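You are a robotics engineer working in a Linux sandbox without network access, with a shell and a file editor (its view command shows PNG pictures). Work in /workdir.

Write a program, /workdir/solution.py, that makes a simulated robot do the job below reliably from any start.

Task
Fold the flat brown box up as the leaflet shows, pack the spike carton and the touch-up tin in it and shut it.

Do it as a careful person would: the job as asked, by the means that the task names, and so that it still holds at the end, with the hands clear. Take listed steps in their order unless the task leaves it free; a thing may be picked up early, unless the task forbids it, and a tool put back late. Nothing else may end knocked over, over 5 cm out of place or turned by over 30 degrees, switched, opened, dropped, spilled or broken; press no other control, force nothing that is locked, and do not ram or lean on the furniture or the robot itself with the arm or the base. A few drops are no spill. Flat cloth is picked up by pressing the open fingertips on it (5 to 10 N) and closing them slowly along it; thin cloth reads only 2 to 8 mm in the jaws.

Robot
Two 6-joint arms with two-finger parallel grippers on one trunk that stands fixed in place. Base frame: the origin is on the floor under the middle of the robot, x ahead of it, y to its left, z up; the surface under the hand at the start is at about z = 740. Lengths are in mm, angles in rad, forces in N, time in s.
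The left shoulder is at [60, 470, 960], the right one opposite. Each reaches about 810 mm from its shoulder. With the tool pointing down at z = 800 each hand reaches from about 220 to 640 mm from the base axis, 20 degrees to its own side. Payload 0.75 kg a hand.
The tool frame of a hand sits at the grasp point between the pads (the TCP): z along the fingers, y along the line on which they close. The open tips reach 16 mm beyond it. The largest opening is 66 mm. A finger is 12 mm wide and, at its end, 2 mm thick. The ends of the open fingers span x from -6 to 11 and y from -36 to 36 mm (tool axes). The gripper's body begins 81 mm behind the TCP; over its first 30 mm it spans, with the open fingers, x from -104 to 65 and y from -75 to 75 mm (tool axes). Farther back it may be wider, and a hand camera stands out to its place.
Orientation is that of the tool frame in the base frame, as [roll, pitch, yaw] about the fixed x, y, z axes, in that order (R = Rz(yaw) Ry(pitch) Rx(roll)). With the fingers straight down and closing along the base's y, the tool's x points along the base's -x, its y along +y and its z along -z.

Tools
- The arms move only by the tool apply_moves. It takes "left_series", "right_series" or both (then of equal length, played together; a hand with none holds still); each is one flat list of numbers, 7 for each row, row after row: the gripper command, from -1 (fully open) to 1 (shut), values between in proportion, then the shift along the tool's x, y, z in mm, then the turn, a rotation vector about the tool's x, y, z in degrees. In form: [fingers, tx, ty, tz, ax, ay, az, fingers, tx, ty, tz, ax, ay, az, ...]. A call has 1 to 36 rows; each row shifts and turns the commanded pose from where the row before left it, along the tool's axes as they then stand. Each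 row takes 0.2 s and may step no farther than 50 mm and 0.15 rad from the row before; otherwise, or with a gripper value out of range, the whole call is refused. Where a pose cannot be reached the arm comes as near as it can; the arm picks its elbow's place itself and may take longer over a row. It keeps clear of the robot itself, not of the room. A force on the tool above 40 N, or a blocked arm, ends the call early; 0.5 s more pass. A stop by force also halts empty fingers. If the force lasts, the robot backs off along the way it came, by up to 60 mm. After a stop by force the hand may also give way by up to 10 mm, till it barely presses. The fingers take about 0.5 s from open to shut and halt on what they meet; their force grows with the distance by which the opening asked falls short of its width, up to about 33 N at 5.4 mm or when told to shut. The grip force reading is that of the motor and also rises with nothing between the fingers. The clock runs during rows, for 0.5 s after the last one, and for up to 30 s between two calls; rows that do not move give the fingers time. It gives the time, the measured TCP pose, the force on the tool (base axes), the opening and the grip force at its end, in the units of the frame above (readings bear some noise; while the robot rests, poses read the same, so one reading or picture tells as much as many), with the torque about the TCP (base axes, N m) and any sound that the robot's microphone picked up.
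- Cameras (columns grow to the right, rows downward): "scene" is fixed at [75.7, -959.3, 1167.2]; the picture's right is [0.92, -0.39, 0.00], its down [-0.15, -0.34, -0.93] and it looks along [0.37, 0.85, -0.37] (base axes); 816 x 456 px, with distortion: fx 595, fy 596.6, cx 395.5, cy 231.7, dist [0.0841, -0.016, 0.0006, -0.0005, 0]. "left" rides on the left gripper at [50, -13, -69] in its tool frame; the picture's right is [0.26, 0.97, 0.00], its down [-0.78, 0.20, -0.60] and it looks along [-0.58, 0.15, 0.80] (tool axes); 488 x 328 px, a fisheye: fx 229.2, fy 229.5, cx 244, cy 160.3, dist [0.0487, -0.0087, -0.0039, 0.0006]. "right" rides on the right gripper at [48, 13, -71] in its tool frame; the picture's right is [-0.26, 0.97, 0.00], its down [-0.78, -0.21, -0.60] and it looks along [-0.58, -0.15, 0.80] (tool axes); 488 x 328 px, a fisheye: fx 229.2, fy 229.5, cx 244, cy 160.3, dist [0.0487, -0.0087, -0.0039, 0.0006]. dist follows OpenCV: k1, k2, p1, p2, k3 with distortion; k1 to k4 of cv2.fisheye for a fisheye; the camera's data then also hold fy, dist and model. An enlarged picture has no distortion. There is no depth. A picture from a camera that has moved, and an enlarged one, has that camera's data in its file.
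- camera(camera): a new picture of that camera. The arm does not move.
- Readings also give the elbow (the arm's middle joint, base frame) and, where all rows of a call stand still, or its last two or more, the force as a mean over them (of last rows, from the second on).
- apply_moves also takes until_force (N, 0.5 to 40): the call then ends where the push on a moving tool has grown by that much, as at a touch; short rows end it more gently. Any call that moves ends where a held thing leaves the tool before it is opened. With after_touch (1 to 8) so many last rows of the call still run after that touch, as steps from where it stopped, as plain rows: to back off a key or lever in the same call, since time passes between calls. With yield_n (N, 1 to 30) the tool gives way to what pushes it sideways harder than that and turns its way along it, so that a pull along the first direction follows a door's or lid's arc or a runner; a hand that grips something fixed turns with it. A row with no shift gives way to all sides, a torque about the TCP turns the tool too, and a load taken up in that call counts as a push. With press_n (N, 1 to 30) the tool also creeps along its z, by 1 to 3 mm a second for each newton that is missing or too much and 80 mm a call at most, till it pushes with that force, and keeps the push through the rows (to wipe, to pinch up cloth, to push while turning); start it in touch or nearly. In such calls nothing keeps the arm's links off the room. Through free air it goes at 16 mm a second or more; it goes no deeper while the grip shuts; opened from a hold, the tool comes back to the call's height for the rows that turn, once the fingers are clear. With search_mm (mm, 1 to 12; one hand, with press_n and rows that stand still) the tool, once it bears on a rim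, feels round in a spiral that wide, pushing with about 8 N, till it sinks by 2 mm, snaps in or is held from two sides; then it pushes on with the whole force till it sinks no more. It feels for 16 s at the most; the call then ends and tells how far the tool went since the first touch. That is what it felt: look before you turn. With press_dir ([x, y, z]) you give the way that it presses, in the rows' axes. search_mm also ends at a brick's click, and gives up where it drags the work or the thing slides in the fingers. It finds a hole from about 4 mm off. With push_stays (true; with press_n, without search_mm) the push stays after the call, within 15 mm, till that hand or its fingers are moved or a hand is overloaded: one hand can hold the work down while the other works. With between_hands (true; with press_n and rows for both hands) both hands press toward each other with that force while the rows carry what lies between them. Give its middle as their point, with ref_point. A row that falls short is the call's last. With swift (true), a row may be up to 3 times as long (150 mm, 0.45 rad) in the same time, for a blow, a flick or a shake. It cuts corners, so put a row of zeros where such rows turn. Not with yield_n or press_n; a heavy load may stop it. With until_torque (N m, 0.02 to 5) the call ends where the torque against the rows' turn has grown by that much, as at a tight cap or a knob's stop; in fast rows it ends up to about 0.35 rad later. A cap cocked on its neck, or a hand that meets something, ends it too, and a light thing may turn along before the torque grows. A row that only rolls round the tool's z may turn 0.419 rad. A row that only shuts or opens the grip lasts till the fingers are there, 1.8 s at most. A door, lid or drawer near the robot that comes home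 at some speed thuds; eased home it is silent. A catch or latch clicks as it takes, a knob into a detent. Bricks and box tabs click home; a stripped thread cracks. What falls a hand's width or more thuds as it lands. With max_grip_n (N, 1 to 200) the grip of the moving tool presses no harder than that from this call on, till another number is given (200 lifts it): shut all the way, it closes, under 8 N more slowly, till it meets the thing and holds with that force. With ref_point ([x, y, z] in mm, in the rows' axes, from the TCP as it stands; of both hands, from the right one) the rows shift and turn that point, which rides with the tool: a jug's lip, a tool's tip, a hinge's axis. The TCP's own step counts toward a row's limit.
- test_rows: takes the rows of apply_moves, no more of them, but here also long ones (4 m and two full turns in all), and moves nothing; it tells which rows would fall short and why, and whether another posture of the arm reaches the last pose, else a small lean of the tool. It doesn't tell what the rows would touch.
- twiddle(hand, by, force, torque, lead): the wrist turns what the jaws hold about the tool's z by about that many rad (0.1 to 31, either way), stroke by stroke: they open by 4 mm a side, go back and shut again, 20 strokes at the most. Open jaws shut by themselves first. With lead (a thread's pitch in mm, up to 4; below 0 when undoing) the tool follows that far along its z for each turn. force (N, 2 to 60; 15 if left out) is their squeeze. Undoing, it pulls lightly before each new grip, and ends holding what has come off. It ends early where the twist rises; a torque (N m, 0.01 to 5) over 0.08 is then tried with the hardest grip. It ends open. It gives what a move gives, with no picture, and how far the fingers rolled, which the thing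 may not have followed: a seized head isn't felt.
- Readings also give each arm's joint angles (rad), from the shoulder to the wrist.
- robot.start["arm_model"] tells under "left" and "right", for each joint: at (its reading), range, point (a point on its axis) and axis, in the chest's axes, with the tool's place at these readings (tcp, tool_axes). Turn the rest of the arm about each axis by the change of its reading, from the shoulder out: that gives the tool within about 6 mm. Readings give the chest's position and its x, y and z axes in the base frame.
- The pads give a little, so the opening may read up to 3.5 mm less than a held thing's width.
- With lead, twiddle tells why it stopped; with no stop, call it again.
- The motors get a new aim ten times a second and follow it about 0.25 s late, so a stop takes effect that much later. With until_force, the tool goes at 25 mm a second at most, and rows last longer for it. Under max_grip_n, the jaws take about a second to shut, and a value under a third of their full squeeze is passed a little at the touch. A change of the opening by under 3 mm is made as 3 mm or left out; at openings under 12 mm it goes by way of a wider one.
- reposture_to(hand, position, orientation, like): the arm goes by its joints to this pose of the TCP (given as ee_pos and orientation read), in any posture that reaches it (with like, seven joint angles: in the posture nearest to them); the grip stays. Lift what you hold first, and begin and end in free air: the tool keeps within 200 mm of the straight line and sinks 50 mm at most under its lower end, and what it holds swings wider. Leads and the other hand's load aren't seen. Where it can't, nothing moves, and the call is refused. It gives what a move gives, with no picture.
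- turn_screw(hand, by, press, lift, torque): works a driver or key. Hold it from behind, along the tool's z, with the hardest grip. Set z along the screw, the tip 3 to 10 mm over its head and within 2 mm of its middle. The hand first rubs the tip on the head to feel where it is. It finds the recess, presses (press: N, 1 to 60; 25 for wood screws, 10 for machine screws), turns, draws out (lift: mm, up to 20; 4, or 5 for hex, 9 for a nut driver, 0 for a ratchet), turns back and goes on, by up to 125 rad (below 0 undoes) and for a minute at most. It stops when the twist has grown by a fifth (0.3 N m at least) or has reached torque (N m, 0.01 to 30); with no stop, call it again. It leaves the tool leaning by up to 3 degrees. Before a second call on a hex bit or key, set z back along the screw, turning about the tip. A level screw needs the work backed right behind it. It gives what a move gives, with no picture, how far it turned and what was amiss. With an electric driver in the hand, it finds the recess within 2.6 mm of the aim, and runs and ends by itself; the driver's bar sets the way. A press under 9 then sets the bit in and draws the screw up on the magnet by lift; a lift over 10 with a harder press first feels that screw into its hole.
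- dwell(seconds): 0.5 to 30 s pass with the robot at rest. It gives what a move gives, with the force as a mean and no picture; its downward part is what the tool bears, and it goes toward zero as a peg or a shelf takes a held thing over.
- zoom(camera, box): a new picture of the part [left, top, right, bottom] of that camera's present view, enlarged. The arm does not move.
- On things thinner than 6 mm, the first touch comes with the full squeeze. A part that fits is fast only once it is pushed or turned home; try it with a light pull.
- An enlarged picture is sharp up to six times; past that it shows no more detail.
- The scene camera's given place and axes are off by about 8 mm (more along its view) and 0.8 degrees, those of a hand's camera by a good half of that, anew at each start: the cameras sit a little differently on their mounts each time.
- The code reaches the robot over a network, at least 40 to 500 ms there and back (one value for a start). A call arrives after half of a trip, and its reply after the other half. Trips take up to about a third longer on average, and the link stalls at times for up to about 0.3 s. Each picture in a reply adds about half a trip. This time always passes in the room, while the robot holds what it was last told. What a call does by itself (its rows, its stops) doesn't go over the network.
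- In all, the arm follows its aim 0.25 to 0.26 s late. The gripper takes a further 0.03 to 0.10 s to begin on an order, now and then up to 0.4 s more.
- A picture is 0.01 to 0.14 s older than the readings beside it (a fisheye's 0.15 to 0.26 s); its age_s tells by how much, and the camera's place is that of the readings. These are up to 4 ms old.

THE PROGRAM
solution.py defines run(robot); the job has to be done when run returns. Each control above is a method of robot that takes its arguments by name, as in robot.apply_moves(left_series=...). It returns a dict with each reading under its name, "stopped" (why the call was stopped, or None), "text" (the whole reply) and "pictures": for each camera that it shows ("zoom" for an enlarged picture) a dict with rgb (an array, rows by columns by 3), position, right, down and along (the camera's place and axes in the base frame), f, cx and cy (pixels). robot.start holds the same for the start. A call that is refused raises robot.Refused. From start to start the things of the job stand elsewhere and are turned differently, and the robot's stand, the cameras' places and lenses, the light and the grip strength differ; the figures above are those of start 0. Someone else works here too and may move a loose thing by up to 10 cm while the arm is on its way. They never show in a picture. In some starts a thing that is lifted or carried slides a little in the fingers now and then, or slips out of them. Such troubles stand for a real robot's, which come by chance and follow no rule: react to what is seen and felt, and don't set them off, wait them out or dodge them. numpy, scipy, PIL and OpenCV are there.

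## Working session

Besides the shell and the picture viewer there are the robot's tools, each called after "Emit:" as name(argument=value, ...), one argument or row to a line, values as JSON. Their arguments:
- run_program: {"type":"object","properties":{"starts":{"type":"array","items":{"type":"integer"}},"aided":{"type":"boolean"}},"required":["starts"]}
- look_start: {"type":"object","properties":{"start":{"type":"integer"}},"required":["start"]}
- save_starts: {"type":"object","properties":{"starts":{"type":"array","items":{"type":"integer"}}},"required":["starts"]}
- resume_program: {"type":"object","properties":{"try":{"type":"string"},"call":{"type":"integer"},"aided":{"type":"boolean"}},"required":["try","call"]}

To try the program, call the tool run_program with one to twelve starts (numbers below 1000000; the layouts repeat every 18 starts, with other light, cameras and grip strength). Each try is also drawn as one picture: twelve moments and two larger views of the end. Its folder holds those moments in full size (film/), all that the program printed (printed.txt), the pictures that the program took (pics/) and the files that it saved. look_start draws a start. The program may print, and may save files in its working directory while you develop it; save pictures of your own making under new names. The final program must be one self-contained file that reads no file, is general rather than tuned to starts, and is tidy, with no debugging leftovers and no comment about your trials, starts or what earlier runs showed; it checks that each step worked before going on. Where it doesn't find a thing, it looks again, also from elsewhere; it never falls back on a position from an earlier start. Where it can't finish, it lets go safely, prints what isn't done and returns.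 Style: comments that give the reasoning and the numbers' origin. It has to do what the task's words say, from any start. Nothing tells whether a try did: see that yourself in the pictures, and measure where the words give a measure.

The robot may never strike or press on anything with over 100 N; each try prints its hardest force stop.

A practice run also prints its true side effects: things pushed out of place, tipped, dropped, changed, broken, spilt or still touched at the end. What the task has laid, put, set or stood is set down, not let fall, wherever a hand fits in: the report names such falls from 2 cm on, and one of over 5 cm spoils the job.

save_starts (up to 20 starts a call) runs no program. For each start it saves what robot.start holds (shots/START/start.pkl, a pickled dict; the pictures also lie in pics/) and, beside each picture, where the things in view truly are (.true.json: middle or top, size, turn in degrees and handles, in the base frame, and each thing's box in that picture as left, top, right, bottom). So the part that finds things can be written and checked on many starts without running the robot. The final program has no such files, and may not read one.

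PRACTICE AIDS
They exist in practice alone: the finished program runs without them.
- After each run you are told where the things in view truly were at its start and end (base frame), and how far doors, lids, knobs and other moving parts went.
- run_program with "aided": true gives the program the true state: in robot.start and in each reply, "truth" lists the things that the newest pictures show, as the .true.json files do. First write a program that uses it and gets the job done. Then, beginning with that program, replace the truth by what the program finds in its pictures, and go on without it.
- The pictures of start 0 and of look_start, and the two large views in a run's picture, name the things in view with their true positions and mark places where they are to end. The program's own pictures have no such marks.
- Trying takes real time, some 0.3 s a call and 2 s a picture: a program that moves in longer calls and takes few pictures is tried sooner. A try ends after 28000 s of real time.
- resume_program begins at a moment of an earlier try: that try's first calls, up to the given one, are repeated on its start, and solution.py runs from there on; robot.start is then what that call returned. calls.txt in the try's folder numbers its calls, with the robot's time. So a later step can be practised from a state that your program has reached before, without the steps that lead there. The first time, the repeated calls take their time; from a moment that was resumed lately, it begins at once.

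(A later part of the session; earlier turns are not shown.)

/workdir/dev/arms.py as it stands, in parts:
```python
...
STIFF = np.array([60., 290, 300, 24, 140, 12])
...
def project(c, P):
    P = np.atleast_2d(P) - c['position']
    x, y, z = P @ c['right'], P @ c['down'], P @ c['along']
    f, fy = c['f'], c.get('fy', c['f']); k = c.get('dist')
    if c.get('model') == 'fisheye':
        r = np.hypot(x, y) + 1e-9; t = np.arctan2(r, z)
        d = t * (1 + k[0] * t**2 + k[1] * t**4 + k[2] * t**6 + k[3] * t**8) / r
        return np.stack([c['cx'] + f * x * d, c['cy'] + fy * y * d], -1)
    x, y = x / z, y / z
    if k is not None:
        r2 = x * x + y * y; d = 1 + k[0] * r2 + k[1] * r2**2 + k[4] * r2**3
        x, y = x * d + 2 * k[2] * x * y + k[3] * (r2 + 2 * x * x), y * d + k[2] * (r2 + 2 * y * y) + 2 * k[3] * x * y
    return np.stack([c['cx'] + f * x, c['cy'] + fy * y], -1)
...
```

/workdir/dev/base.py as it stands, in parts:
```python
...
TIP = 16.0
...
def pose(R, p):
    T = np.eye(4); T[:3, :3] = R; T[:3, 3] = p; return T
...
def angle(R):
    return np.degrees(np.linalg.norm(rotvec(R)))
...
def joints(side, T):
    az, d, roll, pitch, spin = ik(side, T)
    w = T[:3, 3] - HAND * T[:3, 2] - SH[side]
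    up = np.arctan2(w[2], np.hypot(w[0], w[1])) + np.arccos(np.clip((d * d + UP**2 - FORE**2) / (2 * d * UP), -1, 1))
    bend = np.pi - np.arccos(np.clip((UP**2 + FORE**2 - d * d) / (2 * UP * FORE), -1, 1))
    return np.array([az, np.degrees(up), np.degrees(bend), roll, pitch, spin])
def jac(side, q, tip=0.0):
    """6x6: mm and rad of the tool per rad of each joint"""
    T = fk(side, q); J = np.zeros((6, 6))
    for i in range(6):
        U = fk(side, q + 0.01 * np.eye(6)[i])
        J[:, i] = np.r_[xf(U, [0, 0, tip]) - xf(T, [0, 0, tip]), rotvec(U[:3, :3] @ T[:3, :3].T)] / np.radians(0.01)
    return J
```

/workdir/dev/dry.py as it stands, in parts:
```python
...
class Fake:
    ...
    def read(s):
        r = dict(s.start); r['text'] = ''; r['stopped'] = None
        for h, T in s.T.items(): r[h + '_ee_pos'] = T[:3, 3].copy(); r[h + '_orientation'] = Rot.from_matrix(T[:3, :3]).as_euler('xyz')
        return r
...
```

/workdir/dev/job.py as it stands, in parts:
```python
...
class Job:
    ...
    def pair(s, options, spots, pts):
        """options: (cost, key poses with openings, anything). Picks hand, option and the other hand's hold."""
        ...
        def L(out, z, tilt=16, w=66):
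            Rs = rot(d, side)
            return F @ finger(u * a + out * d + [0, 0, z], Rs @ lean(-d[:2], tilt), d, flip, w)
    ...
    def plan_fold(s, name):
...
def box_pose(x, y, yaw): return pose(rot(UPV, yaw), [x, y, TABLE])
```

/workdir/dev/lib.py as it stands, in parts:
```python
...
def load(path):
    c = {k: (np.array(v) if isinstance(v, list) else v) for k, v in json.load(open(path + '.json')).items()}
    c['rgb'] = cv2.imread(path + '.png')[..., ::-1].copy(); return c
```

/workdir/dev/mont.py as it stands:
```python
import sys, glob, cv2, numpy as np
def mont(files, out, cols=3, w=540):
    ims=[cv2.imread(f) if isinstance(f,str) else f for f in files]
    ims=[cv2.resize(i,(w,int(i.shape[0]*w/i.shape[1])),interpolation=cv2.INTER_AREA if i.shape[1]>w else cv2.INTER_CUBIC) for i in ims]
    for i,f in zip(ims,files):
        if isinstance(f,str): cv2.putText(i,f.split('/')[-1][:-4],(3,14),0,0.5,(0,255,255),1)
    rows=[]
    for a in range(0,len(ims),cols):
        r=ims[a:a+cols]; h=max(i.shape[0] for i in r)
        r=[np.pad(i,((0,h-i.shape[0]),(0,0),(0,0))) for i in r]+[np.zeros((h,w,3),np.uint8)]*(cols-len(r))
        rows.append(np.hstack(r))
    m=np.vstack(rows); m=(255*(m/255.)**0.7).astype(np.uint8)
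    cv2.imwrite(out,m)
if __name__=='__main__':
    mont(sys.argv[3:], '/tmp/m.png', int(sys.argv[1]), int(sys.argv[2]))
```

```bash
cd /workdir/dev; cat geo.py job.py e17.py
```

```text
# panel: parent, point on the hinge, outward direction when flat, outline (flat blank, mm)
def mirrored(P): return [(-x, y) for x, y in P][::-1]
def both(P): return P + mirrored(P)
PANELS = {'floor': (None, (0, 0), (0, 1), both([(86.5, -81.5), (86.5, 81.5)])),
          'front': ('floor', (0, -81.5), (0, -1), both([(86.5, -134.6), (86.5, -81.5)])),
          'top': ('front', (0, -134.6), (0, -1), both([(81.5, -141.5), (81.5, -134.6)])),
          'inner': ('top', (0, -141.5), (0, -1), both([(79.5, -189), (81.5, -141.5)])),
          'back': ('floor', (0, 81.5), (0, 1), both([(86.5, 81.5), (86.5, 134.6)])),
          'lid': ('back', (0, 134.6), (0, 1), both([(82.5, 134.6), (82.5, 287.5)])),
          'flap': ('lid', (0, 287.5), (0, 1), both([(78, 287.5), (66, 333.5)]))}
for s_, n_ in ((1, 'R'), (-1, 'L')):
    m_ = (lambda P: P) if s_ > 0 else mirrored
    PANELS['side' + n_] = ('floor', (86.5 * s_, 0), (s_, 0), m_([(86.5, -78.3), (139.5, -78.3), (139.5, 78.3), (86.5, 78.3)]))
    PANELS['fear' + n_] = ('side' + n_, (113 * s_, -78.3), (0, -1), m_([(89, -136.5), (127, -136.5), (137, -118), (137, -78.3), (89, -78.3)]))
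    PANELS['bear' + n_] = ('side' + n_, (113 * s_, 78.3), (0, 1), m_([(89, 78.3), (137, 78.3), (137, 118), (127, 136.5), (89, 136.5)]))
    PANELS['wing' + n_] = ('lid', (82 * s_, 227), (s_, 0), m_([(82, 141), (92, 142), (104, 151), (114, 163), (128.5, 190), (128.5, 264), (82, 281)]))
TRUE = {'front': 'front wall', 'top': 'wall top', 'inner': 'inner wall', 'back': 'back wall', 'lid': 'lid', 'flap': 'lid flap',
        'sideR': 'right side', 'sideL': 'left side', 'fearR': 'right front ear', 'fearL': 'left front ear',
        'bearR': 'right back ear', 'bearL': 'left back ear', 'wingR': 'right lid wing', 'wingL': 'left lid wing'}
MID = 1.5
def placed(ang):
    """box-frame transform of each panel's flat coordinates for the given fold angles"""
    out = {'floor': np.eye(4)}
    for n, (par, h, d, _) in PANELS.items():
        if par:
            R = rot([d[1], -d[0], 0], ang.get(n, 0)); h = np.array([*h, MID])
            out[n] = out[par] @ pose(R, h - R @ h)
    return out
def fill(P, step):
    P = np.array(P, float); pts = []
    for a, b in zip(P, np.roll(P, -1, 0)):
        pts += list(np.linspace(a, b, int(np.linalg.norm(b - a) / step) + 2)[:-1])
    lo, hi = P.min(0), P.max(0)
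    for x in np.arange(lo[0] + step, hi[0] - step / 2, step):
        for y in np.arange(lo[1] + step, hi[1] - step / 2, step):
            if cv2.pointPolygonTest(P.astype(np.float32), (x, y), False) > 0: pts.append((x, y))
    return np.c_[np.array(pts), np.full(len(pts), MID)]
CLOUD = {n: fill(p[3], 12) for n, p in PANELS.items()}
def card(B, ang, skip=()):
    Ts = placed(ang); P = np.vstack([xf(Ts[n], CLOUD[n]) for n in PANELS if n not in skip])
    return xf(B, P[P[:, 2] > 6])
def balls(w):
    """the hand as spheres (x, y, z, radius; tool frame) at opening w: fingers first, then the body"""
    f = [(2, 2, 12, 5), (2, 4, 2, 7), (1, 8, -12, 10), (7, 13, -32, 12), (-7, 13, -32, 12), (14, 15, -55, 14), (-14, 15, -55, 14), (16, 18, -75, 16), (-16, 18, -75, 16)]
    f = [(x, s * (y + w / 2), z, r) for s in (1, -1) for x, y, z, r in f]
    b = [(x, y, -97, 18) for x in (-12, 12) for y in (-58, -30, 0, 30, 58)]
    b += [(56, 0, -74, 24), (40, 0, -100, 22), (-80, 0, -112, 30), (-50, 0, -115, 28), (0, 0, -130, 44), (0, 0, -165, 42), (0, 0, -200, 44)]
    return np.array(f + b, float)
NF = 18
def body(h, T, w):
    S = balls(w); P = xf(T, S[:, :3]); q = joints(h, T)
    az, e = np.radians([q[0], q[1] - q[2]]); fx = np.array([np.cos(e) * np.cos(az), np.cos(e) * np.sin(az), np.sin(e)])
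    return np.r_[np.c_[P, S[:, 3]], [[*(P[-1] - k * fx), 36] for k in (50, 100, 150, 200)]]
def gap(S, U):
    return (cdist(S[:, :3], U[:, :3]) - S[:, 3:] - U[:, 3]).min()
def ease(h, T):
    """how far (about mm) the pose is from the arm's limits"""
    az, d, roll, pitch, spin = ik(h, T)
    return min(595 - d, d - 180, 2 * (pitch - 18), 2 * (120 - pitch), 2 * (110 - abs(roll)), 2 * (165 - abs(spin)))
def room(S):
    """clearance of the hand's body from the table, the robot's base plate and the leaflet"""
    b = S[NF:]
    plate = np.hypot(np.maximum(S[:, 0] - 177, 0), np.maximum(S[:, 2] - 835, 0)) - S[:, 3]
    return min((b[:, 2] - b[:, 3] - TABLE).min(), plate.min(), (650 + 0.3 * (S[:, 2] - TABLE) - S[:, 0] - S[:, 3]).min())
def finger(p, z, out, flip, w=66):
    """pose with the tip of the finger on the side `out` at p"""
    R = frame(z, flip * np.asarray(out, float))
    return pose(R, np.asarray(p, float) - TIP * R[:, 2] - flip * w / 2 * R[:, 1] - 2 * R[:, 0])
OTHER = {'left': 'right', 'right': 'left'}
def true_angles(A):
    return {n: A.T[t]['now'] for n, t in TRUE.items() if t in A.T and 'now' in A.T[t]}
UPV = np.array([0, 0, 1.])
def rise(T, dz): return moved(T, [0, 0, dz])
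def jaws(w): return 1 - 2 * w / 66
def width(g): return 33 * (1 - g)
def cs(deg): return np.cos(np.radians(deg)), np.sin(np.radians(deg))
class Trouble(Exception): pass
def clear(S, pts):
    return (cdist(S[:, :3], pts) - S[:, 3:]).min() if len(pts) else 99.0
LEANS = [(0, 0)] + [(t, a) for t in (12, 24, 36) for a in range(0, 360, 30)]
def poker(h, tips, swept=None, pts=(), floor=-1e9, leans=LEANS, skip=0):
    """best fixed orientation for a shut hand whose tip has to visit these points"""
    best = (floor, None); tips = np.array(tips, float)
    for tilt, az in leans:
        z = lean(cs(az), tilt); plain = frame(z, np.cross(tips[0] - SH[h], -UPV))
        if min(ease(h, pose(plain, p - TIP * z)) for p in tips) - tilt / 8 < best[0]: continue
        for r in range(0, 360, 30):
            R = plain @ rot(UPV, r); Ts = [pose(R, p - TIP * z) for p in tips]; cost = tilt / 8 + min(r, 360 - r) / 90
            m = min(min(ease(h, T) for T in Ts), 35)
            if m - cost < best[0]: continue
            S = [body(h, T, 0) for T in Ts]; m = min(m, min(room(k) for k in S))
            if swept is not None and m - cost > best[0]: m = min(m, gap(np.vstack(S), swept) - 10)
            if m - cost > best[0]: m = min(m, clear(np.vstack([k[skip:] for k in S]), pts) + 12)
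            if m - cost > best[0]: best = (m - cost, R)
    return best
class Job:
    def __init__(s, robot, state=None):
        s.A = Arms(robot, state); s.look()
    def look(s):
        s.B = s.A.box(); s.ang = true_angles(s.A)
    def at(s, x, y, z=0): return xf(s.B, [x, y, z])
    def tip(s, h): return xf(s.A.at(h), [0, 0, TIP])
    def err(s, h): return s.tip(h) - xf(s.A.aim[h], [0, 0, TIP])
    def go(s, **kw):
        why = s.A.go(**kw)
        if why: raise Trouble(why)
    # ---- planning
    def pair(s, options, spots, pts):
        """options: (cost, key poses with openings, anything). Picks hand, option and the other hand's hold."""
        ranked = []
        for cost, keys, what in options:
            for h in SIDES:
                m = min(min(ease(h, T) for T, w in keys), 35)
                if m < -10: continue
                S = [body(h, T, w) for T, w in keys]
                ranked.append((min(m, min(room(k) for k in S)) - cost, h, np.vstack(S), what))
        ranked.sort(key=lambda c: -c[0]); best = (-15, None)
        for m, h, S, what in ranked[:12]:
            if m <= best[0]: break
            for cost, p in spots(what):
                k, R = poker(OTHER[h], [p], S, pts, best[0] + cost)
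                if R is not None and min(m, k - cost) > best[0]: best = (min(m, k - cost), (h, what, pose(R, p - TIP * R[:, 2])))
        return best
    def free(s, path, pts):
        """least clearance along a list of {hand: pose} moved through in joint space"""
        worst = 99; w = {h: width(s.A.grip[h]) for h in SIDES}
        for a, b in zip(path, path[1:]):
            Q = {h: (joints(h, a[h]), joints(h, b[h])) for h in SIDES}
            for t in np.linspace(0, 1, 9)[1:]:
                S = {h: body(h, fk(h, Q[h][0] + t * (Q[h][1] - Q[h][0])), w[h]) for h in SIDES}
                worst = min(worst, gap(*S.values()) - 5, *[min(room(k), clear(k, pts), k[0, 2] - TABLE - 30) for h, k in S.items() if a[h] is not b[h]])
        return worst
    def park(s, h, high=150):
        y = 330 if h == 'left' else -330
        return tip_pose([370, y, TABLE + high], lean([1, 0], 5), [-y + SH[h][1], 310, 0])
    def travel(s, goal, grips={}):
        """lifts the hands, swings them over their goals and lowers them onto these"""
        A = s.A; pts = card(s.B, s.ang); top = max(pts[:, 2].max() if len(pts) else 0, TABLE + 25) + 30
        over = lambda T: rise(T, max(0, top + TIP + 14 - T[2, 3]))
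        a = {h: over(A.aim[h]) if h in goal else A.aim[h] for h in SIDES}; b = {h: over(goal[h]) if h in goal else a[h] for h in SIDES}
        s.go(**{h: a[h] for h in goal}, push={h: [0, 0, 0] for h in goal}, step=20)
        A.grip.update(grips)
        P = {h: over(s.park(h)) if h in goal else a[h] for h in SIDES}; mix = lambda l, r: {'left': l['left'], 'right': r['right']}
        ways = [[a, b], [a, mix(b, a), b], [a, mix(a, b), b], [a, mix(P, a), mix(P, b), b], [a, mix(a, P), mix(b, P), b], [a, P, b]]
        best = (-1e9, None)
        for way in ways:
            m = s.free(way, pts)
            if m > best[0]: best = (m, way)
            if m > 8: break
        if best[0] < 5: log('   tight travel %.0f' % best[0])
        s.go(**{h: [w[h] for w in best[1][1:]] for h in goal}, swing=True, step=40)
        s.go(**goal, step=20, learn=True)
    def touch(s, goal):
        """lowers the hands till they rest on something; returns how far above its goal each one rests"""
        found = {}; dz = {h: 5 for h in goal}
        while len(found) < len(goal):
            s.go(**{h: rise(goal[h], dz[h]) for h in goal if h not in found}, step=4)
            for h in goal:
                if h in found: continue
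                e = s.err(h)[2]
                if e > 3: found[h] = dz[h] + e
                elif dz[h] < -16: raise Trouble('felt no table')
                else: dz[h] -= 5
        return found
    # ---- steps
    def across(s, name, u, side, flip):
        """poses of an open hand whose outer finger works across the crease of this panel"""
        par, H, d, _ = PANELS[name]; d = np.array([*d, 0.]); F = s.B @ placed(s.ang)[par]
        F = pose(s.B[:3, :3], [*xf(F, [*H, 0])[:2], TABLE]); a = np.cross(d, UPV)
        def L(out, z, tilt=16, w=66):
            Rs = rot(d, side)
            return F @ finger(u * a + out * d + [0, 0, z], Rs @ lean(-d[:2], tilt), d, flip, w)
        L.d = F[:3, :3] @ d; L.spot = lambda back, aside=0: xf(F, (u + aside) * a - back * d + [0, 0, 3]); L.name = (u, side, flip)
        return L
    def plan_fold(s, name):
        R = DEPTH[name[:4]]; options = []
        for u in (-20, 0, 20):
            for side in (-24, -12, 0, 12, 24):
                for flip in (1, -1):
                    L = s.across(name, u, side, flip)
                    options.append((abs(side) / 5, [(L(R + 14, 0), 66), (L(0.6 * R, 0.8 * R), 66), (L(-10, 0.8 * R), 45), (L(-0.7 * R, 0.3 * R, w=25), 25)], L))
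        pts = np.vstack([card(s.B, {**s.ang, name: t}) for t in (90, 135)])
        return s.pair(options, lambda L: [(0, L.spot(100)), (2, L.spot(130)), (1, L.spot(80))], pts)
    def grab_edge(s, h, L, R, Hd, F, down):
        """holder down, the worker's outer finger slid along the table onto the edge; returns L shifted to that touch"""
        o = OTHER[h]; A = s.A
        s.travel({h: L(R + 14, 18), o: rise(Hd, 18)}, {h: -1, o: 1})
        z = s.touch({h: L(R + 14, 0), o: Hd})
        s.go(**{o: rise(Hd, z[o]), h: L(R + 14, z[h] + 4)}, push={o: -down * UPV}, step=4, hold=1)
        s.go(**{h: [L(R + 12, z[h] - 2), L(R - 5, z[h] - 2)]}, push={h: -5 * L.d}, step=3)
        e = s.err(h); off = (e @ L.d - 5) * L.d + (z[h] + 0) * UPV
        A.rep('edge z%s off%.0f' % (I(z.values()), e @ L.d - 5))
        M = lambda *a, **k: moved(L(*a, **k), off)
        s.go(**{h: M(R, -1), o: A.aim[o]}, push={h: -F * L.d, o: -down * UPV + 0.4 * F * L.d}, step=1.5, hold=1)
        return M
    def fold(s, name, F=16, top=140):
        A = s.A; R = DEPTH[name[:4]]; m, plan = s.plan_fold(name)
        if not plan: raise Trouble('no reach for ' + name)
        h, L, Hd = plan; o = OTHER[h]; d = L.d; log('== fold', name, 'margin %.0f' % m, h, L.name)
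        M = s.grab_edge(h, L, R, Hd, F, 18); A.rep('push')
        arc = lambda t, r, lead=0, **k: M(r * cs(t)[0], r * cs(t)[1] + lead, **k)
        c, n = cs(35)
        s.go(**{h: [arc(t, R - 1, 7) for t in (6, 12, 18, 26, 36, 48)]}, push={h: -F * (c * d + n * UPV) + 0.3 * F * (c * UPV - n * d)}, hold=3); A.rep('lifted', [h])
        s.go(**{h: arc(50, R + 2, 4), o: A.aim[o]}, push={h: -2 * d, o: -18 * UPV}, step=2)
        s.go(**{h: [M(R + 14, 30), M(R + 10, 6)]}, push={h: [0, 0, 0]}, step=10); A.rep('set', [h])
        if A.T[TRUE[name]]['now'] < 12: raise Trouble('slipped')
        r = R - 14
        s.go(**{h: [arc(t, r) for t in range(15, 76, 10)]}, push={h: -4 * d}, step=10)
        c, n = cs(top - 10); ws = [(t, float(np.interp(t, [85, 125], [66, 25]))) for t in range(85, top + 1, 10)]
        s.go(**{h: [(arc(t, r, w=w), jaws(w)) for t, w in ws]}, push={h: 7 * (c * UPV - n * d)}, step=10, hold=16); A.rep('over', [h])
        s.go(**{h: [(arc(t, r, w=w), jaws(w)) for t, w in ws[::-1]] + [M(22, r + 4)]}, push={h: [0, 0, 0]}, step=10); A.rep('rest', [])
        s.look()
    def plan_ear(s, name):
        sx = 1 if name[-1] == 'R' else -1; sy = -1 if name[0] == 'f' else 1
        x0 = 86.5 + 50 * cs(s.ang['side' + name[-1]])[0]
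        tip = lambda t, r=38: s.at(sx * (x0 - r * cs(t)[1]), sy * (78.3 + r * cs(t)[0]), 28)
        keys = [tip(-38), tip(30), tip(115)]; pts = card(s.B, s.ang, skip=[name]); best = (-15, None)
        for h in SIDES:
            options = []
            for tilt, az in LEANS[:25]:
                m, R = poker(h, keys, leans=[(tilt, az)], floor=0)
                if R is not None: options.append((tilt / 6, [(pose(R, p - TIP * R[:, 2]), 0) for p in keys], R))
            got = s.pair(options, lambda R: [(0, s.at(-sx * 30, -sy * 30, 3)), (1, s.at(sx * 30, -sy * 40, 3))], pts)
            if got[0] > best[0]: best = got
        return best + (tip,)
    def hold(s, o, Hd, N):
        z = s.touch({o: Hd}); s.go(**{o: rise(Hd, z[o])}, push={o: -N * UPV}, hold=1)
    def ear(s, name):
        A = s.A; m, plan, tip = s.plan_ear(name)
        if not plan: raise Trouble('no reach for ' + name)
        h, R, Hd = plan; o = OTHER[h]; log('== ear', name, 'margin %.0f' % m, h, R[:, 2])
        P = lambda t: pose(R, tip(t) - TIP * R[:, 2])
        s.travel({h: P(-38), o: rise(Hd, 18)}, {h: 1, o: 1}); s.hold(o, Hd, 10)
        s.go(**{h: [P(t) for t in range(-25, 116, 14)]}, push={h: 2.5 * unit(tip(125) - tip(115))}, step=10, hold=15); A.rep('over', [h])
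        s.go(**{h: [P(t) for t in range(100, 30, -15)]}, push={h: [0, 0, 0]}, step=10); A.rep('rest', [])
        s.look()
    def plan_front(s):
        options = []
        for u in (-18, 0, 18):
            for side in (-24, -12, 0, 12, 24):
                for flip in (1, -1):
                    L = s.across('front', u, side, flip)
                    keys = [(121, 0, 16, 66), (60, 70, 16, 66), (0, 82, 10, 20), (-16, 57, -6, 0), (38, 63, -6, 54), (3, 44, 10, 39), (2, 20, 0, 10)]
                    options.append((abs(side) / 4, [(L(*k), k[3]) for k in keys], L))
        pts = card(s.B, {**s.ang, 'front': 90})
        return s.pair(options, lambda L: [(0, L.spot(95)), (1, L.spot(95, 30)), (1, L.spot(95, -30))], pts)
    def front(s):
        A = s.A; m, plan = s.plan_front()
        if not plan: raise Trouble('no reach for the front wall')
        h, L, Hd = plan; o = OTHER[h]; d = L.d; log('== front', 'margin %.0f' % m, h, L.name)
        M = s.grab_edge(h, L, 107, Hd, 6, 18); A.rep('push')
        K = lambda *keys: [(M(*k), jaws(k[3])) for k in keys]
        s.go(**{h: [M(x - 1, z + 6) for x, z in ((106, 10), (104, 22), (101, 31), (97, 40), (88, 55), (80, 66), (68, 76))]}, push={h: -4 * d - 1.5 * UPV}, hold=10); A.rep('lifted', [h])
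        s.go(**{h: [M(90, 70), M(120, 50), M(116, 10)], o: A.aim[o]}, push={h: [0, 0, 0], o: -18 * UPV}, step=12); A.rep('set', [h])
        s.go(**{h: [M(*k) for k in ((92, 14), (72, 34), (50, 58), (25, 74))]}, push={h: -2 * d}, step=10); A.rep('up', [h])
        A.save('s3')
        s.go(**{h: K((10, 80, 14, 40), (-2, 82, 10, 16), (-14, 76, 4, 0), (-20, 66, -2, 0), (-18, 56, -6, 0))}, push={h: -1.5 * d - 3 * UPV}, step=6, hold=12); A.rep('over', [h])
        look(A, s.at(0, -60, 40), 110)
        s.go(**{h: K((9, 59, -6, 27), (36, 62, -6, 54), (32, 45, 10, 51))}, step=6, hold=2); A.rep('fork', [h])
        s.go(**{h: K((17, 44, 10, 45), (3, 44, 10, 39))}, push={h: -3 * d - 3 * UPV}, step=5, hold=2); A.rep('upright', [h])
        look(A, s.at(0, -60, 40), 110)
        s.go(**{h: K((2, 34, 5, 34), (2, 25, 0, 24))}, step=4, hold=2); A.rep('down', [h])
        s.go(**{h: [(M(2, 20, 0, 10), jaws(10)), 1]}, step=3, hold=6); A.rep('shut %.1f' % A.r[h + '_gripper_width'], [h])
        look(A, s.at(0, -60, 40), 110)
        s.go(**{h: [jaws(40)]}, push={h: [0, 0, 0]}, hold=3); A.rep('open', [h])
        s.look()
    def slide(s, to, spots):
        """presses on the blank with one hand (shifts it) or both (turns it too) and takes it to the pose `to`"""
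        A = s.A; Bs = [between(s.B, to, t) for t in (0, 0.5, 1)]; pts = card(s.B, s.ang); best = (-15, None)
        for choice in spots:
            got = {}; m = 99; S = None
            for h, p in choice.items():
                tips = [xf(B, [*p, 3]) for B in Bs]; k, R = poker(h, tips, S, floor=best[0])
                if R is None: break
                m = min(m, k); got[h] = (p, R); S = np.vstack([body(h, pose(R, t - TIP * R[:, 2]), 0) for t in tips]) if len(choice) == 1 else None
            else:
                if m > best[0]: best = (m, got)
        if not best[1]: raise Trouble('cannot slide')
        got = best[1]; log('== slide', I(to[:2, 3]), 'margin %.0f' % best[0], {h: g[0] for h, g in got.items()})
        P = lambda h, B: pose(got[h][1], xf(B, [*got[h][0], 3]) - TIP * got[h][1][:, 2])
        s.travel({h: rise(P(h, s.B), 18) if h in got else s.park(h) for h in SIDES}, {h: 1 for h in got})
        z = s.touch({h: P(h, s.B) for h in got})
        s.go(**{h: rise(P(h, s.B), z[h]) for h in got}, push={h: -7 * UPV for h in got})
        way = lambda h: P(h, to)[:3, 3] - P(h, s.B)[:3, 3]
        s.go(**{h: [rise(P(h, between(s.B, to, t)), z[h]) for t in np.linspace(0, 1, 6)[1:]] for h in got}, push={h: -8 * UPV + 2.5 * unit(way(h) + 1e-6) for h in got}, step=12)
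        s.go(**{h: A.aim[h] for h in got}, push={h: -6 * UPV for h in got})
        s.go(**{h: rise(A.aim[h], 25) for h in got}, push={h: [0, 0, 0] for h in got}, step=8); A.rep('slid', [])
        s.look()
DEPTH = {'side': 53, 'wing': 46.5, 'flap': 46}
def box_pose(x, y, yaw): return pose(rot(UPV, yaw), [x, y, TABLE])
def station(J):
    yaw = np.degrees(np.arctan2(J.B[1, 0], J.B[0, 0]))
    return box_pose(405, -65, -25 if abs(yaw) < 90 else 155)
def turn_spots(J):
    a, b = ('right', 'left') if J.B[1, 1] > 0 else ('left', 'right')
    return [{a: (0, y), b: (0, y + k)} for y in (-110, -50, 0) for k in (220, 270)]
def run(robot):
    J = Job(robot); A = J.A
    J.slide(station(J), turn_spots(J))
    for n in ('sideR', 'sideL'): J.fold(n)
    A.save('s1')
    for n in ('bearR', 'bearL', 'fearR', 'fearL'): J.ear(n)
    look(A, J.at(0, 0, 30), 130)
    A.save('s2')
    J.front()
```

View /workdir/start0/pics/000_scene.png

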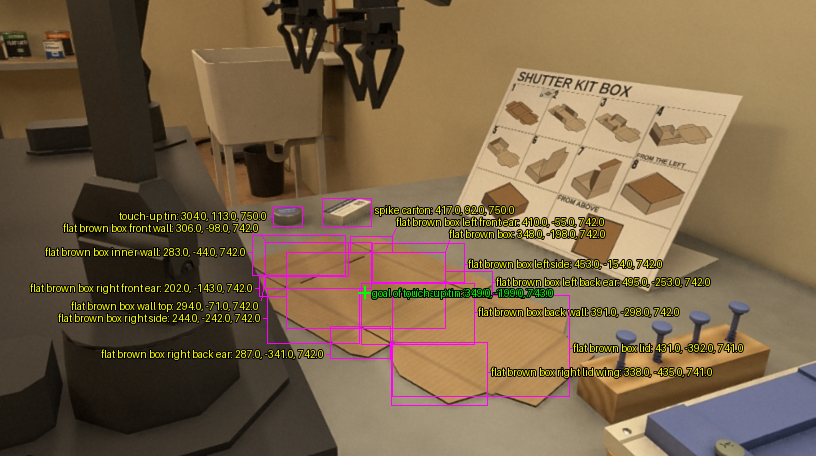

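```bash
cd /workdir; cat dev/last.sh dev/mk.sh dev/dry.py dev/lib.py; cat runs/023_start3/log.txt; ls runs/023_start3 runs/023_start3/film; cat runs/023_start3/calls.txt | cut -c1-150 | tail -45
```

```text
#!/bin/bash
# last.sh [n runs] [cols] [width]: logs of the newest runs and montage of their pictures
ds=$(ls -d /workdir/runs/*/ | sort | tail -${1:-1}); f=""
for d in $ds; do echo $d; cat $d/log.txt | cut -c1-${W:-220}; grep -A30 Traceback $d/printed.txt; f="$f $(ls $d/pics/*.png | grep -v /000_)"; done
[ -n "$(echo $f)" ] && python3 /workdir/dev/mont.py ${2:-3} ${3:-520} $f
#!/bin/bash
cd /workdir/dev; cat "$@" > ../solution.py; python3 -m py_compile ../solution.py
"""dry run of solution.py on an ideal kinematic robot: python3 dry.py START [state.pkl]"""
import sys, os, json, pickle, numpy as np
os.makedirs('/tmp/dry', exist_ok=True); os.chdir('/tmp/dry')
G = {}; exec(compile(open('/workdir/solution.py').read(), 'solution.py', 'exec'), G)
from scipy.spatial.transform import Rotation as Rot
class Fake:
    class Refused(Exception): pass
    def __init__(s, i, state):
        s.start = pickle.load(open(f'/workdir/shots/{i}/start.pkl', 'rb')); s.n = 0
        s.start['truth'] = sum((json.load(open(f'/workdir/shots/{i}/pics/000_{c}.true.json'))['things'] for c in ('scene', 'left', 'right')), [])
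        s.T = {h: G['pose'](Rot.from_euler('xyz', s.start[h + '_orientation']).as_matrix(), s.start[h + '_ee_pos']) for h in G['SIDES']}
        if state:
            st = pickle.load(open(state, 'rb')); s.T = dict(st['cmd']); s.start['truth'] = list(st['T'].values()); s.start.update(s.read())
    def read(s):
        r = dict(s.start); r['text'] = ''; r['stopped'] = None
        for h, T in s.T.items(): r[h + '_ee_pos'] = T[:3, 3].copy(); r[h + '_orientation'] = Rot.from_matrix(T[:3, :3]).as_euler('xyz')
        return r
    def apply_moves(s, left_series=None, right_series=None, **kw):
        s.n += 1
        for h, ser in (('left', left_series), ('right', right_series)):
            if ser is None: continue
            bad = None
            for k, row in enumerate(np.reshape(ser, (-1, 7))):
                q0 = G['joints'](h, s.T[h])
                s.T[h] = s.T[h] @ G['pose'](Rot.from_rotvec(np.radians(row[4:])).as_matrix(), row[1:4])
                q = G['joints'](h, s.T[h]); d = G['ik'](h, s.T[h])[1]
                if np.linalg.norm(row[1:4]) > 50 or np.linalg.norm(row[4:]) > 8.59: bad = ('long row', k, row)
                if d > 598 or q[4] < 12 or q[4] > 122 or abs(q[3]) > 170 or abs(q[5]) > 170 or abs(q - q0).max() > 30: bad = ('limit', k, q.round(), round(d))
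            if bad: print('call', s.n, h, *bad)
        return s.read()
    def camera(s, camera): return dict(pictures={camera: s.start['pictures'][camera]}, text='')
    def zoom(s, camera, box): return dict(pictures={'zoom': s.start['pictures'][camera]}, text='')
    def dwell(s, seconds): return s.read()
G['run'](Fake(int(sys.argv[1]), sys.argv[2] if len(sys.argv) > 2 else None)); print('dry ok'); print(open('log.txt').readline())
import sys, json, os; sys.path.insert(0, '/workdir/dev')
for f_ in ('base.py', 'arms.py', 'geo.py'): exec(open('/workdir/dev/' + f_).read().replace("open('log.txt', 'w')", "sys.stdout"))
from mont import mont
def load(path):
    c = {k: (np.array(v) if isinstance(v, list) else v) for k, v in json.load(open(path + '.json')).items()}
    c['rgb'] = cv2.imread(path + '.png')[..., ::-1].copy(); return c
== slide (405,-65) margin 34 {'left': (0, -110), 'right': (0, 110)}
slid #10 box(419,-68,742) y165 t0 WT=1 
== fold sideR margin 24 left (20, 12, -1)
edge z(5,-4) off-3 #20 L p(108,-25,14) e(2,-2,2) F(15,-10,9) R p(-44,-19,-1) e(-4,4,0) F(-5,-8,17) box(421,-72,741) y165 t0 WT=1 
push #21 L p(107,-28,14) e(-4,-5,1) F(13,6,2) R p(-43,-19,-2) e(-6,6,0) F(-8,1,18) box(424,-74,741) y164 t0 WT=1 
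lifted #22 L p(82,-29,61) e(-19,-19,1) F(8,6,4) box(431,-72,741) y159 t0 RS=60 
set #24 L p(126,-10,19) e(-3,-3,-1) F(4,-4,3) box(431,-72,741) y159 t0 RS=28 
over #26 L p(51,-23,35) e(-7,-9,-1) F(7,-2,4) box(431,-72,741) y159 t0 RS=133 
rest #27 box(431,-72,741) y159 t0 RS=75 
== fold sideL margin 15 right (0, 24, 1)
edge z(5,-1) off-4 #35 L p(38,-10,7) e(-2,-2,-1) F(-8,6,12) R p(-107,-7,7) e(-1,-4,2) F(-12,-1,5) box(425,-79,741) y159 t0 RS=75 
push #36 L p(37,-11,7) e(0,-3,-1) F(6,2,16) R p(-106,-7,8) e(5,-6,2) F(-17,1,-1) box(422,-77,741) y160 t0 LS=1 RS=75 
   !! 37 ['stopped in row 3 (right hand): the arm was blocked (hand on something outside); the commanded pose is now the measured one']
runs/023_start3:
calls.txt
film
film.png
log.txt
pics
printed.txt
rec.pkl
solution.py

runs/023_start3/film:
00_0s.png
01_6s.png
02_13s.png
03_26s.png
04_31s.png
05_39s.png
06_44s.png
07_54s.png
08_60s.png
09_66s.png
10_71s.png
11_72s.png
1 1.1 s apply_moves
2 3.5 s apply_moves
3 4.8 s apply_moves
4 6.3 s apply_moves
5 7.4 s apply_moves
6 8.5 s apply_moves
7 9.4 s apply_moves
8 13.1 s apply_moves
9 14.0 s apply_moves
10 15.5 s apply_moves
11 17.9 s apply_moves
12 26.1 s apply_moves
13 28.4 s apply_moves
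14 29.8 s apply_moves
15 31.3 s apply_moves
16 32.4 s apply_moves
17 33.6 s apply_moves
18 34.7 s apply_moves
19 36.2 s apply_moves
20 38.7 s apply_moves
21 40.0 s apply_moves
22 42.6 s apply_moves
23 43.8 s apply_moves
24 45.9 s apply_moves
25 48.4 s apply_moves
26 53.6 s apply_moves
27 56.0 s apply_moves
28 58.4 s apply_moves
29 59.8 s apply_moves
30 61.3 s apply_moves
31 63.0 s apply_moves
32 64.2 s apply_moves
33 65.5 s apply_moves
34 67.0 s apply_moves
35 69.6 s apply_moves
36 70.9 s apply_moves
37 72.1 s apply_moves
```

View /workdir/runs/023_start3/film.png

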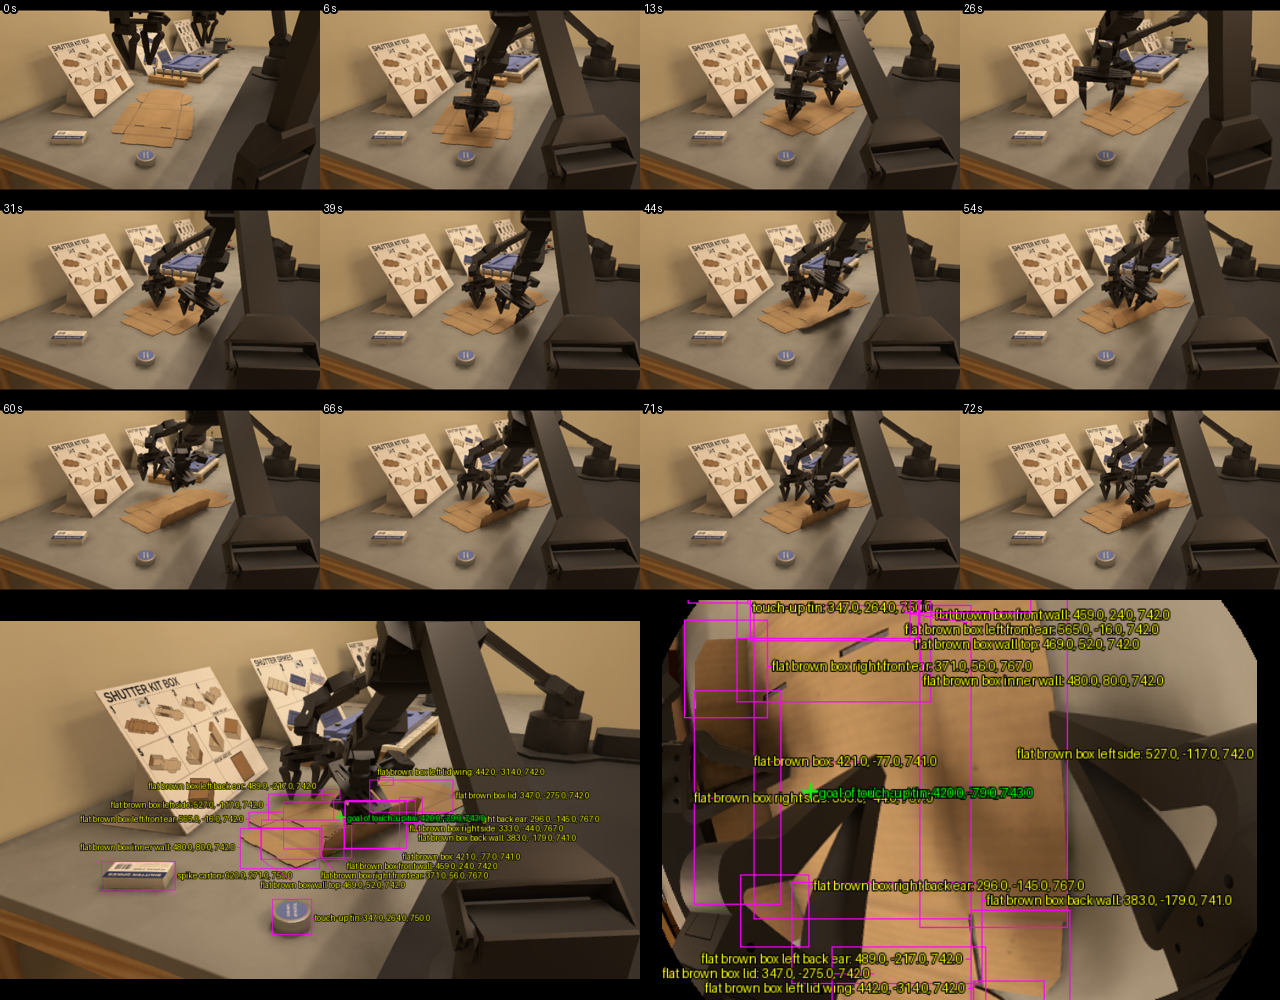

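```bash
cd /workdir/dev; cat /tmp/map.py | head -40; python3 - <<'E'
exec(open('lib.py').read())
for run,h,ks in (('023_start3','right',(35,36,37)),('023_start3','left',(20,21,22,26)),('020_start10','right',(26,27,28)),('020_start10','left',(26,27,28))):
    R=pickle.load(open(f'/workdir/runs/{run}/rec.pkl','rb'))
    for n,cmd,aim,r in R:
        if n in ks:
            T=pose(Rot.from_euler('xyz',r[h+'_orientation']).as_matrix(),r[h+'_ee_pos'])
            print(run,h,n,'off %.0f ang %.1f'%(np.linalg.norm(cmd[h][:3,3]-T[:3,3]),angle(cmd[h][:3,:3].T@T[:3,:3])),joints(h,cmd[h])-joints(h,T),r['stopped'])
E
```

```text
exec(open('/workdir/dev/lib.py').read()); exec(open('/workdir/dev/job.py').read())
J=Job.__new__(Job); J.ang={'sideR':80,'sideL':80,'fearR':75,'fearL':75,'bearR':75,'bearL':75}
for yaw in map(int,sys.argv[1:]):
  print('yaw',yaw)
  for x in (370,405,440):
    o='%d: '%x
    for y in (-150,-110,-70,-30,10,50):
        J.B=box_pose(x,y,yaw); o+='  y%d '%y
        m,p=J.plan_front(); o+='%.0f%s '%(m,p[0][0] if p else '-')
    print(o,flush=True)
023_start3 right 35 off 28 ang 2.8 [ 2.7  0.8  1.3 -0.1 -0.3 -0.2] None
023_start3 right 36 off 81 ang 7.7 [ 7.4 -0.   0.3  1.2  1.3  0.1] None
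023_start3 right 37 off 97 ang 7.5 [ 8.8  5.9  5.7 -0.3  1.3  2.9] stopped in row 3 (right hand): the arm was blocked (hand on something outside); the commanded pose is now the measured one
023_start3 left 20 off 24 ang 2.7 [ 2.4 -0.3 -0.6  0.  -0.9 -0.1] None
023_start3 left 21 off 62 ang 4.8 [ 5.9  1.2 -0.1  1.5 -1.5  1.3] None
023_start3 left 22 off 46 ang 3.5 [ 4.4  0.7 -0.2  0.8 -0.4  0.9] None
023_start3 left 26 off 16 ang 1.2 [ 1.6 -0.3 -0.1 -0.3 -0.1  0.5] None
020_start10 right 26 off 59 ang 6.5 [ 2.4 -2.8  2.3 -0.8  0.4 -1.6] None
020_start10 right 27 off 59 ang 6.6 [ 2.5 -2.8  2.4 -0.8  0.5 -1.6] None
020_start10 right 28 off 61 ang 7.0 [ 2.5 -2.7  2.5 -1.3  0.6 -1.2] stopped in row 1 (left hand): the arm was blocked (hand on something outside); the commanded pose is now the measured one
020_start10 left 26 off 75 ang 5.7 [ 7.4 -0.1 -0.8  1.7 -0.6  0.9] None
020_start10 left 27 off 79 ang 5.8 [ 7.5  1.5 -0.8  1.6 -0.5  1.5] None
020_start10 left 28 off 81 ang 6.1 [ 7.6  1.7 -0.4  1.6 -0.5  1.3] stopped in row 1 (left hand): the arm was blocked (hand on something outside); the commanded pose is now the measured one
```

```bash
cd /workdir/dev; python3 - <<'E'
s=open('job.py').read()
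s=s.replace("""def poker(""","""def give(h, T, F):
    \"\"\"how far the soft arm gives way under the force F at its fingertip\"\"\"
    J = jac(h, joints(h, T), TIP)[:3]
    return np.linalg.norm(J @ (J.T @ F / STIFF)) / 1000
def poker(""",1)
s=s.replace("def pair(s, options, spots, pts):","def pair(s, options, spots, pts, load=None):")
s=s.replace("""                if m < -10: continue
                S =""","""                if m > -10 and load is not None: m = min(m, 72 - give(h, keys[0][0], load))
                if m < -10: continue
                S =""")
s=s.replace("(1, L.spot(80))], pts)","(1, L.spot(80))], pts, 15 * L.d)")
open('job.py','w').write(s)
E
cat > /tmp/map2.py <<'E'
exec(open('/workdir/dev/lib.py').read()); exec(open('/workdir/dev/job.py').read())
J=Job.__new__(Job); J.ang={}
for yaw in map(int,sys.argv[1:]):
  print('yaw',yaw)
  for x in (370,395,420):
    o='%d: '%x
    for y in (-200,-160,-120,-80,-40,0):
        J.B=box_pose(x,y,yaw); o+='  y%d '%y
        for n in ('sideL','sideR'):
            J.ang={'sideL':75} if n=='sideR' else {}
            m,p=J.plan_fold(n); o+='%3.0f%s '%(m,p[0][0] if p else '-')
    print(o,flush=True)
E
(timeout 550 python3 /tmp/map2.py 0 25 > /tmp/a.txt &  timeout 550 python3 /tmp/map2.py 12 38 > /tmp/b.txt; wait); cat /tmp/a.txt /tmp/b.txt
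```

```text
yaw 0
370:   y-200 -15-   8r   y-160 -15-  16r   y-120 -15-  15r   y-80 -15-   7r   y-40 -15-  -3r   y0 -15- -15- 
395:   y-200 -15-   0r   y-160 -11r  14r   y-120  -7r  14r   y-80  -7r   2r   y-40  -7r -15-   y0  -7r -15- 
420:   y-200 -15- -10r   y-160 -13r   5r   y-120  -9r  -2r   y-80   9r -15-   y-40   9r -15-   y0   6l -15- 
yaw 25
370:   y-200 -14r  -3r   y-160  -5r  -7r   y-120  -6r -15-   y-80  -7r -15-   y-40  -7r -15-   y0  -5r -15- 
395:   y-200 -14r -13r   y-160  -3r -15-   y-120   3r -15-   y-80   8r -15-   y-40  10r -15-   y0  14r -15- 
420:   y-200 -15- -15-   y-160 -15r -15-   y-120   7r -15-   y-80  11r -15-   y-40  12r -15-   y0  22r -15- 
yaw 12
370:   y-200 -15-   2r   y-160 -15-  13r   y-120 -14r   8r   y-80 -13r -13r   y-40 -13r -15-   y0 -13r -15- 
395:   y-200 -15-  -7r   y-160 -15-  -1r   y-120  -4r -14r   y-80  -1r -15-   y-40  -1r -15-   y0   1r -15- 
420:   y-200 -15- -15-   y-160 -15- -15-   y-120  -3r -15-   y-80   7r -15-   y-40   7r -15-   y0  13r -15- 
yaw 38
370:   y-200   4r -13r   y-160  11r -15-   y-120  10r -15-   y-80   6r -15-   y-40   5r -15-   y0  14r -12l 
395:   y-200  -8r -15-   y-160  11r -15-   y-120  13r -15-   y-80  11r -15-   y-40  14r -15-   y0  20r -15- 
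420:   y-200 -15- -15-   y-160  13r -15-   y-120  13r -15-   y-80  13r -15-   y-40  16r -15-   y0  23r -15- 
```

```bash
cd /workdir/dev; cat > /tmp/top.py <<'E'
exec(open('/workdir/dev/lib.py').read())
def top(c,z=740,s=2.5):
    X,Y=np.meshgrid(np.arange(850,100,-s),np.arange(480,-720,-s),indexing='ij')
    P=np.c_[X.ravel(),Y.ravel(),np.full(X.size,z)]
    uv=project(c,P).astype(np.float32); uv[(P-c['position'])@c['along']<100]=-9
    uv=uv.reshape(*X.shape,2)
    return cv2.remap(c['rgb'],uv[...,0],uv[...,1],cv2.INTER_LINEAR)
ims=[]
for i in range(18):
    st=pickle.load(open(f'/workdir/shots/{i}/start.pkl','rb'))
    im=top(st['pictures']['scene']).copy()
    px=lambda x,y:(int((480-y)/2.5),int((850-x)/2.5))
    for x in (200,400,600): cv2.line(im,px(x,480),px(x,-720),(0,90,255),1)
    for y in (-400,-200,0,200,400): cv2.line(im,px(850,y),px(100,y),(0,90,255),1)
    cv2.putText(im,str(i),(5,25),0,0.9,(255,255,0),2); ims.append(im)
for k in (0,1):
    cv2.imwrite(f'/tmp/top{k}.png',np.vstack([np.hstack(ims[9*k+3*r:9*k+3*r+3]) for r in range(3)])[...,::-1])
E
python3 /tmp/top.py
```

```text
(no output)
```

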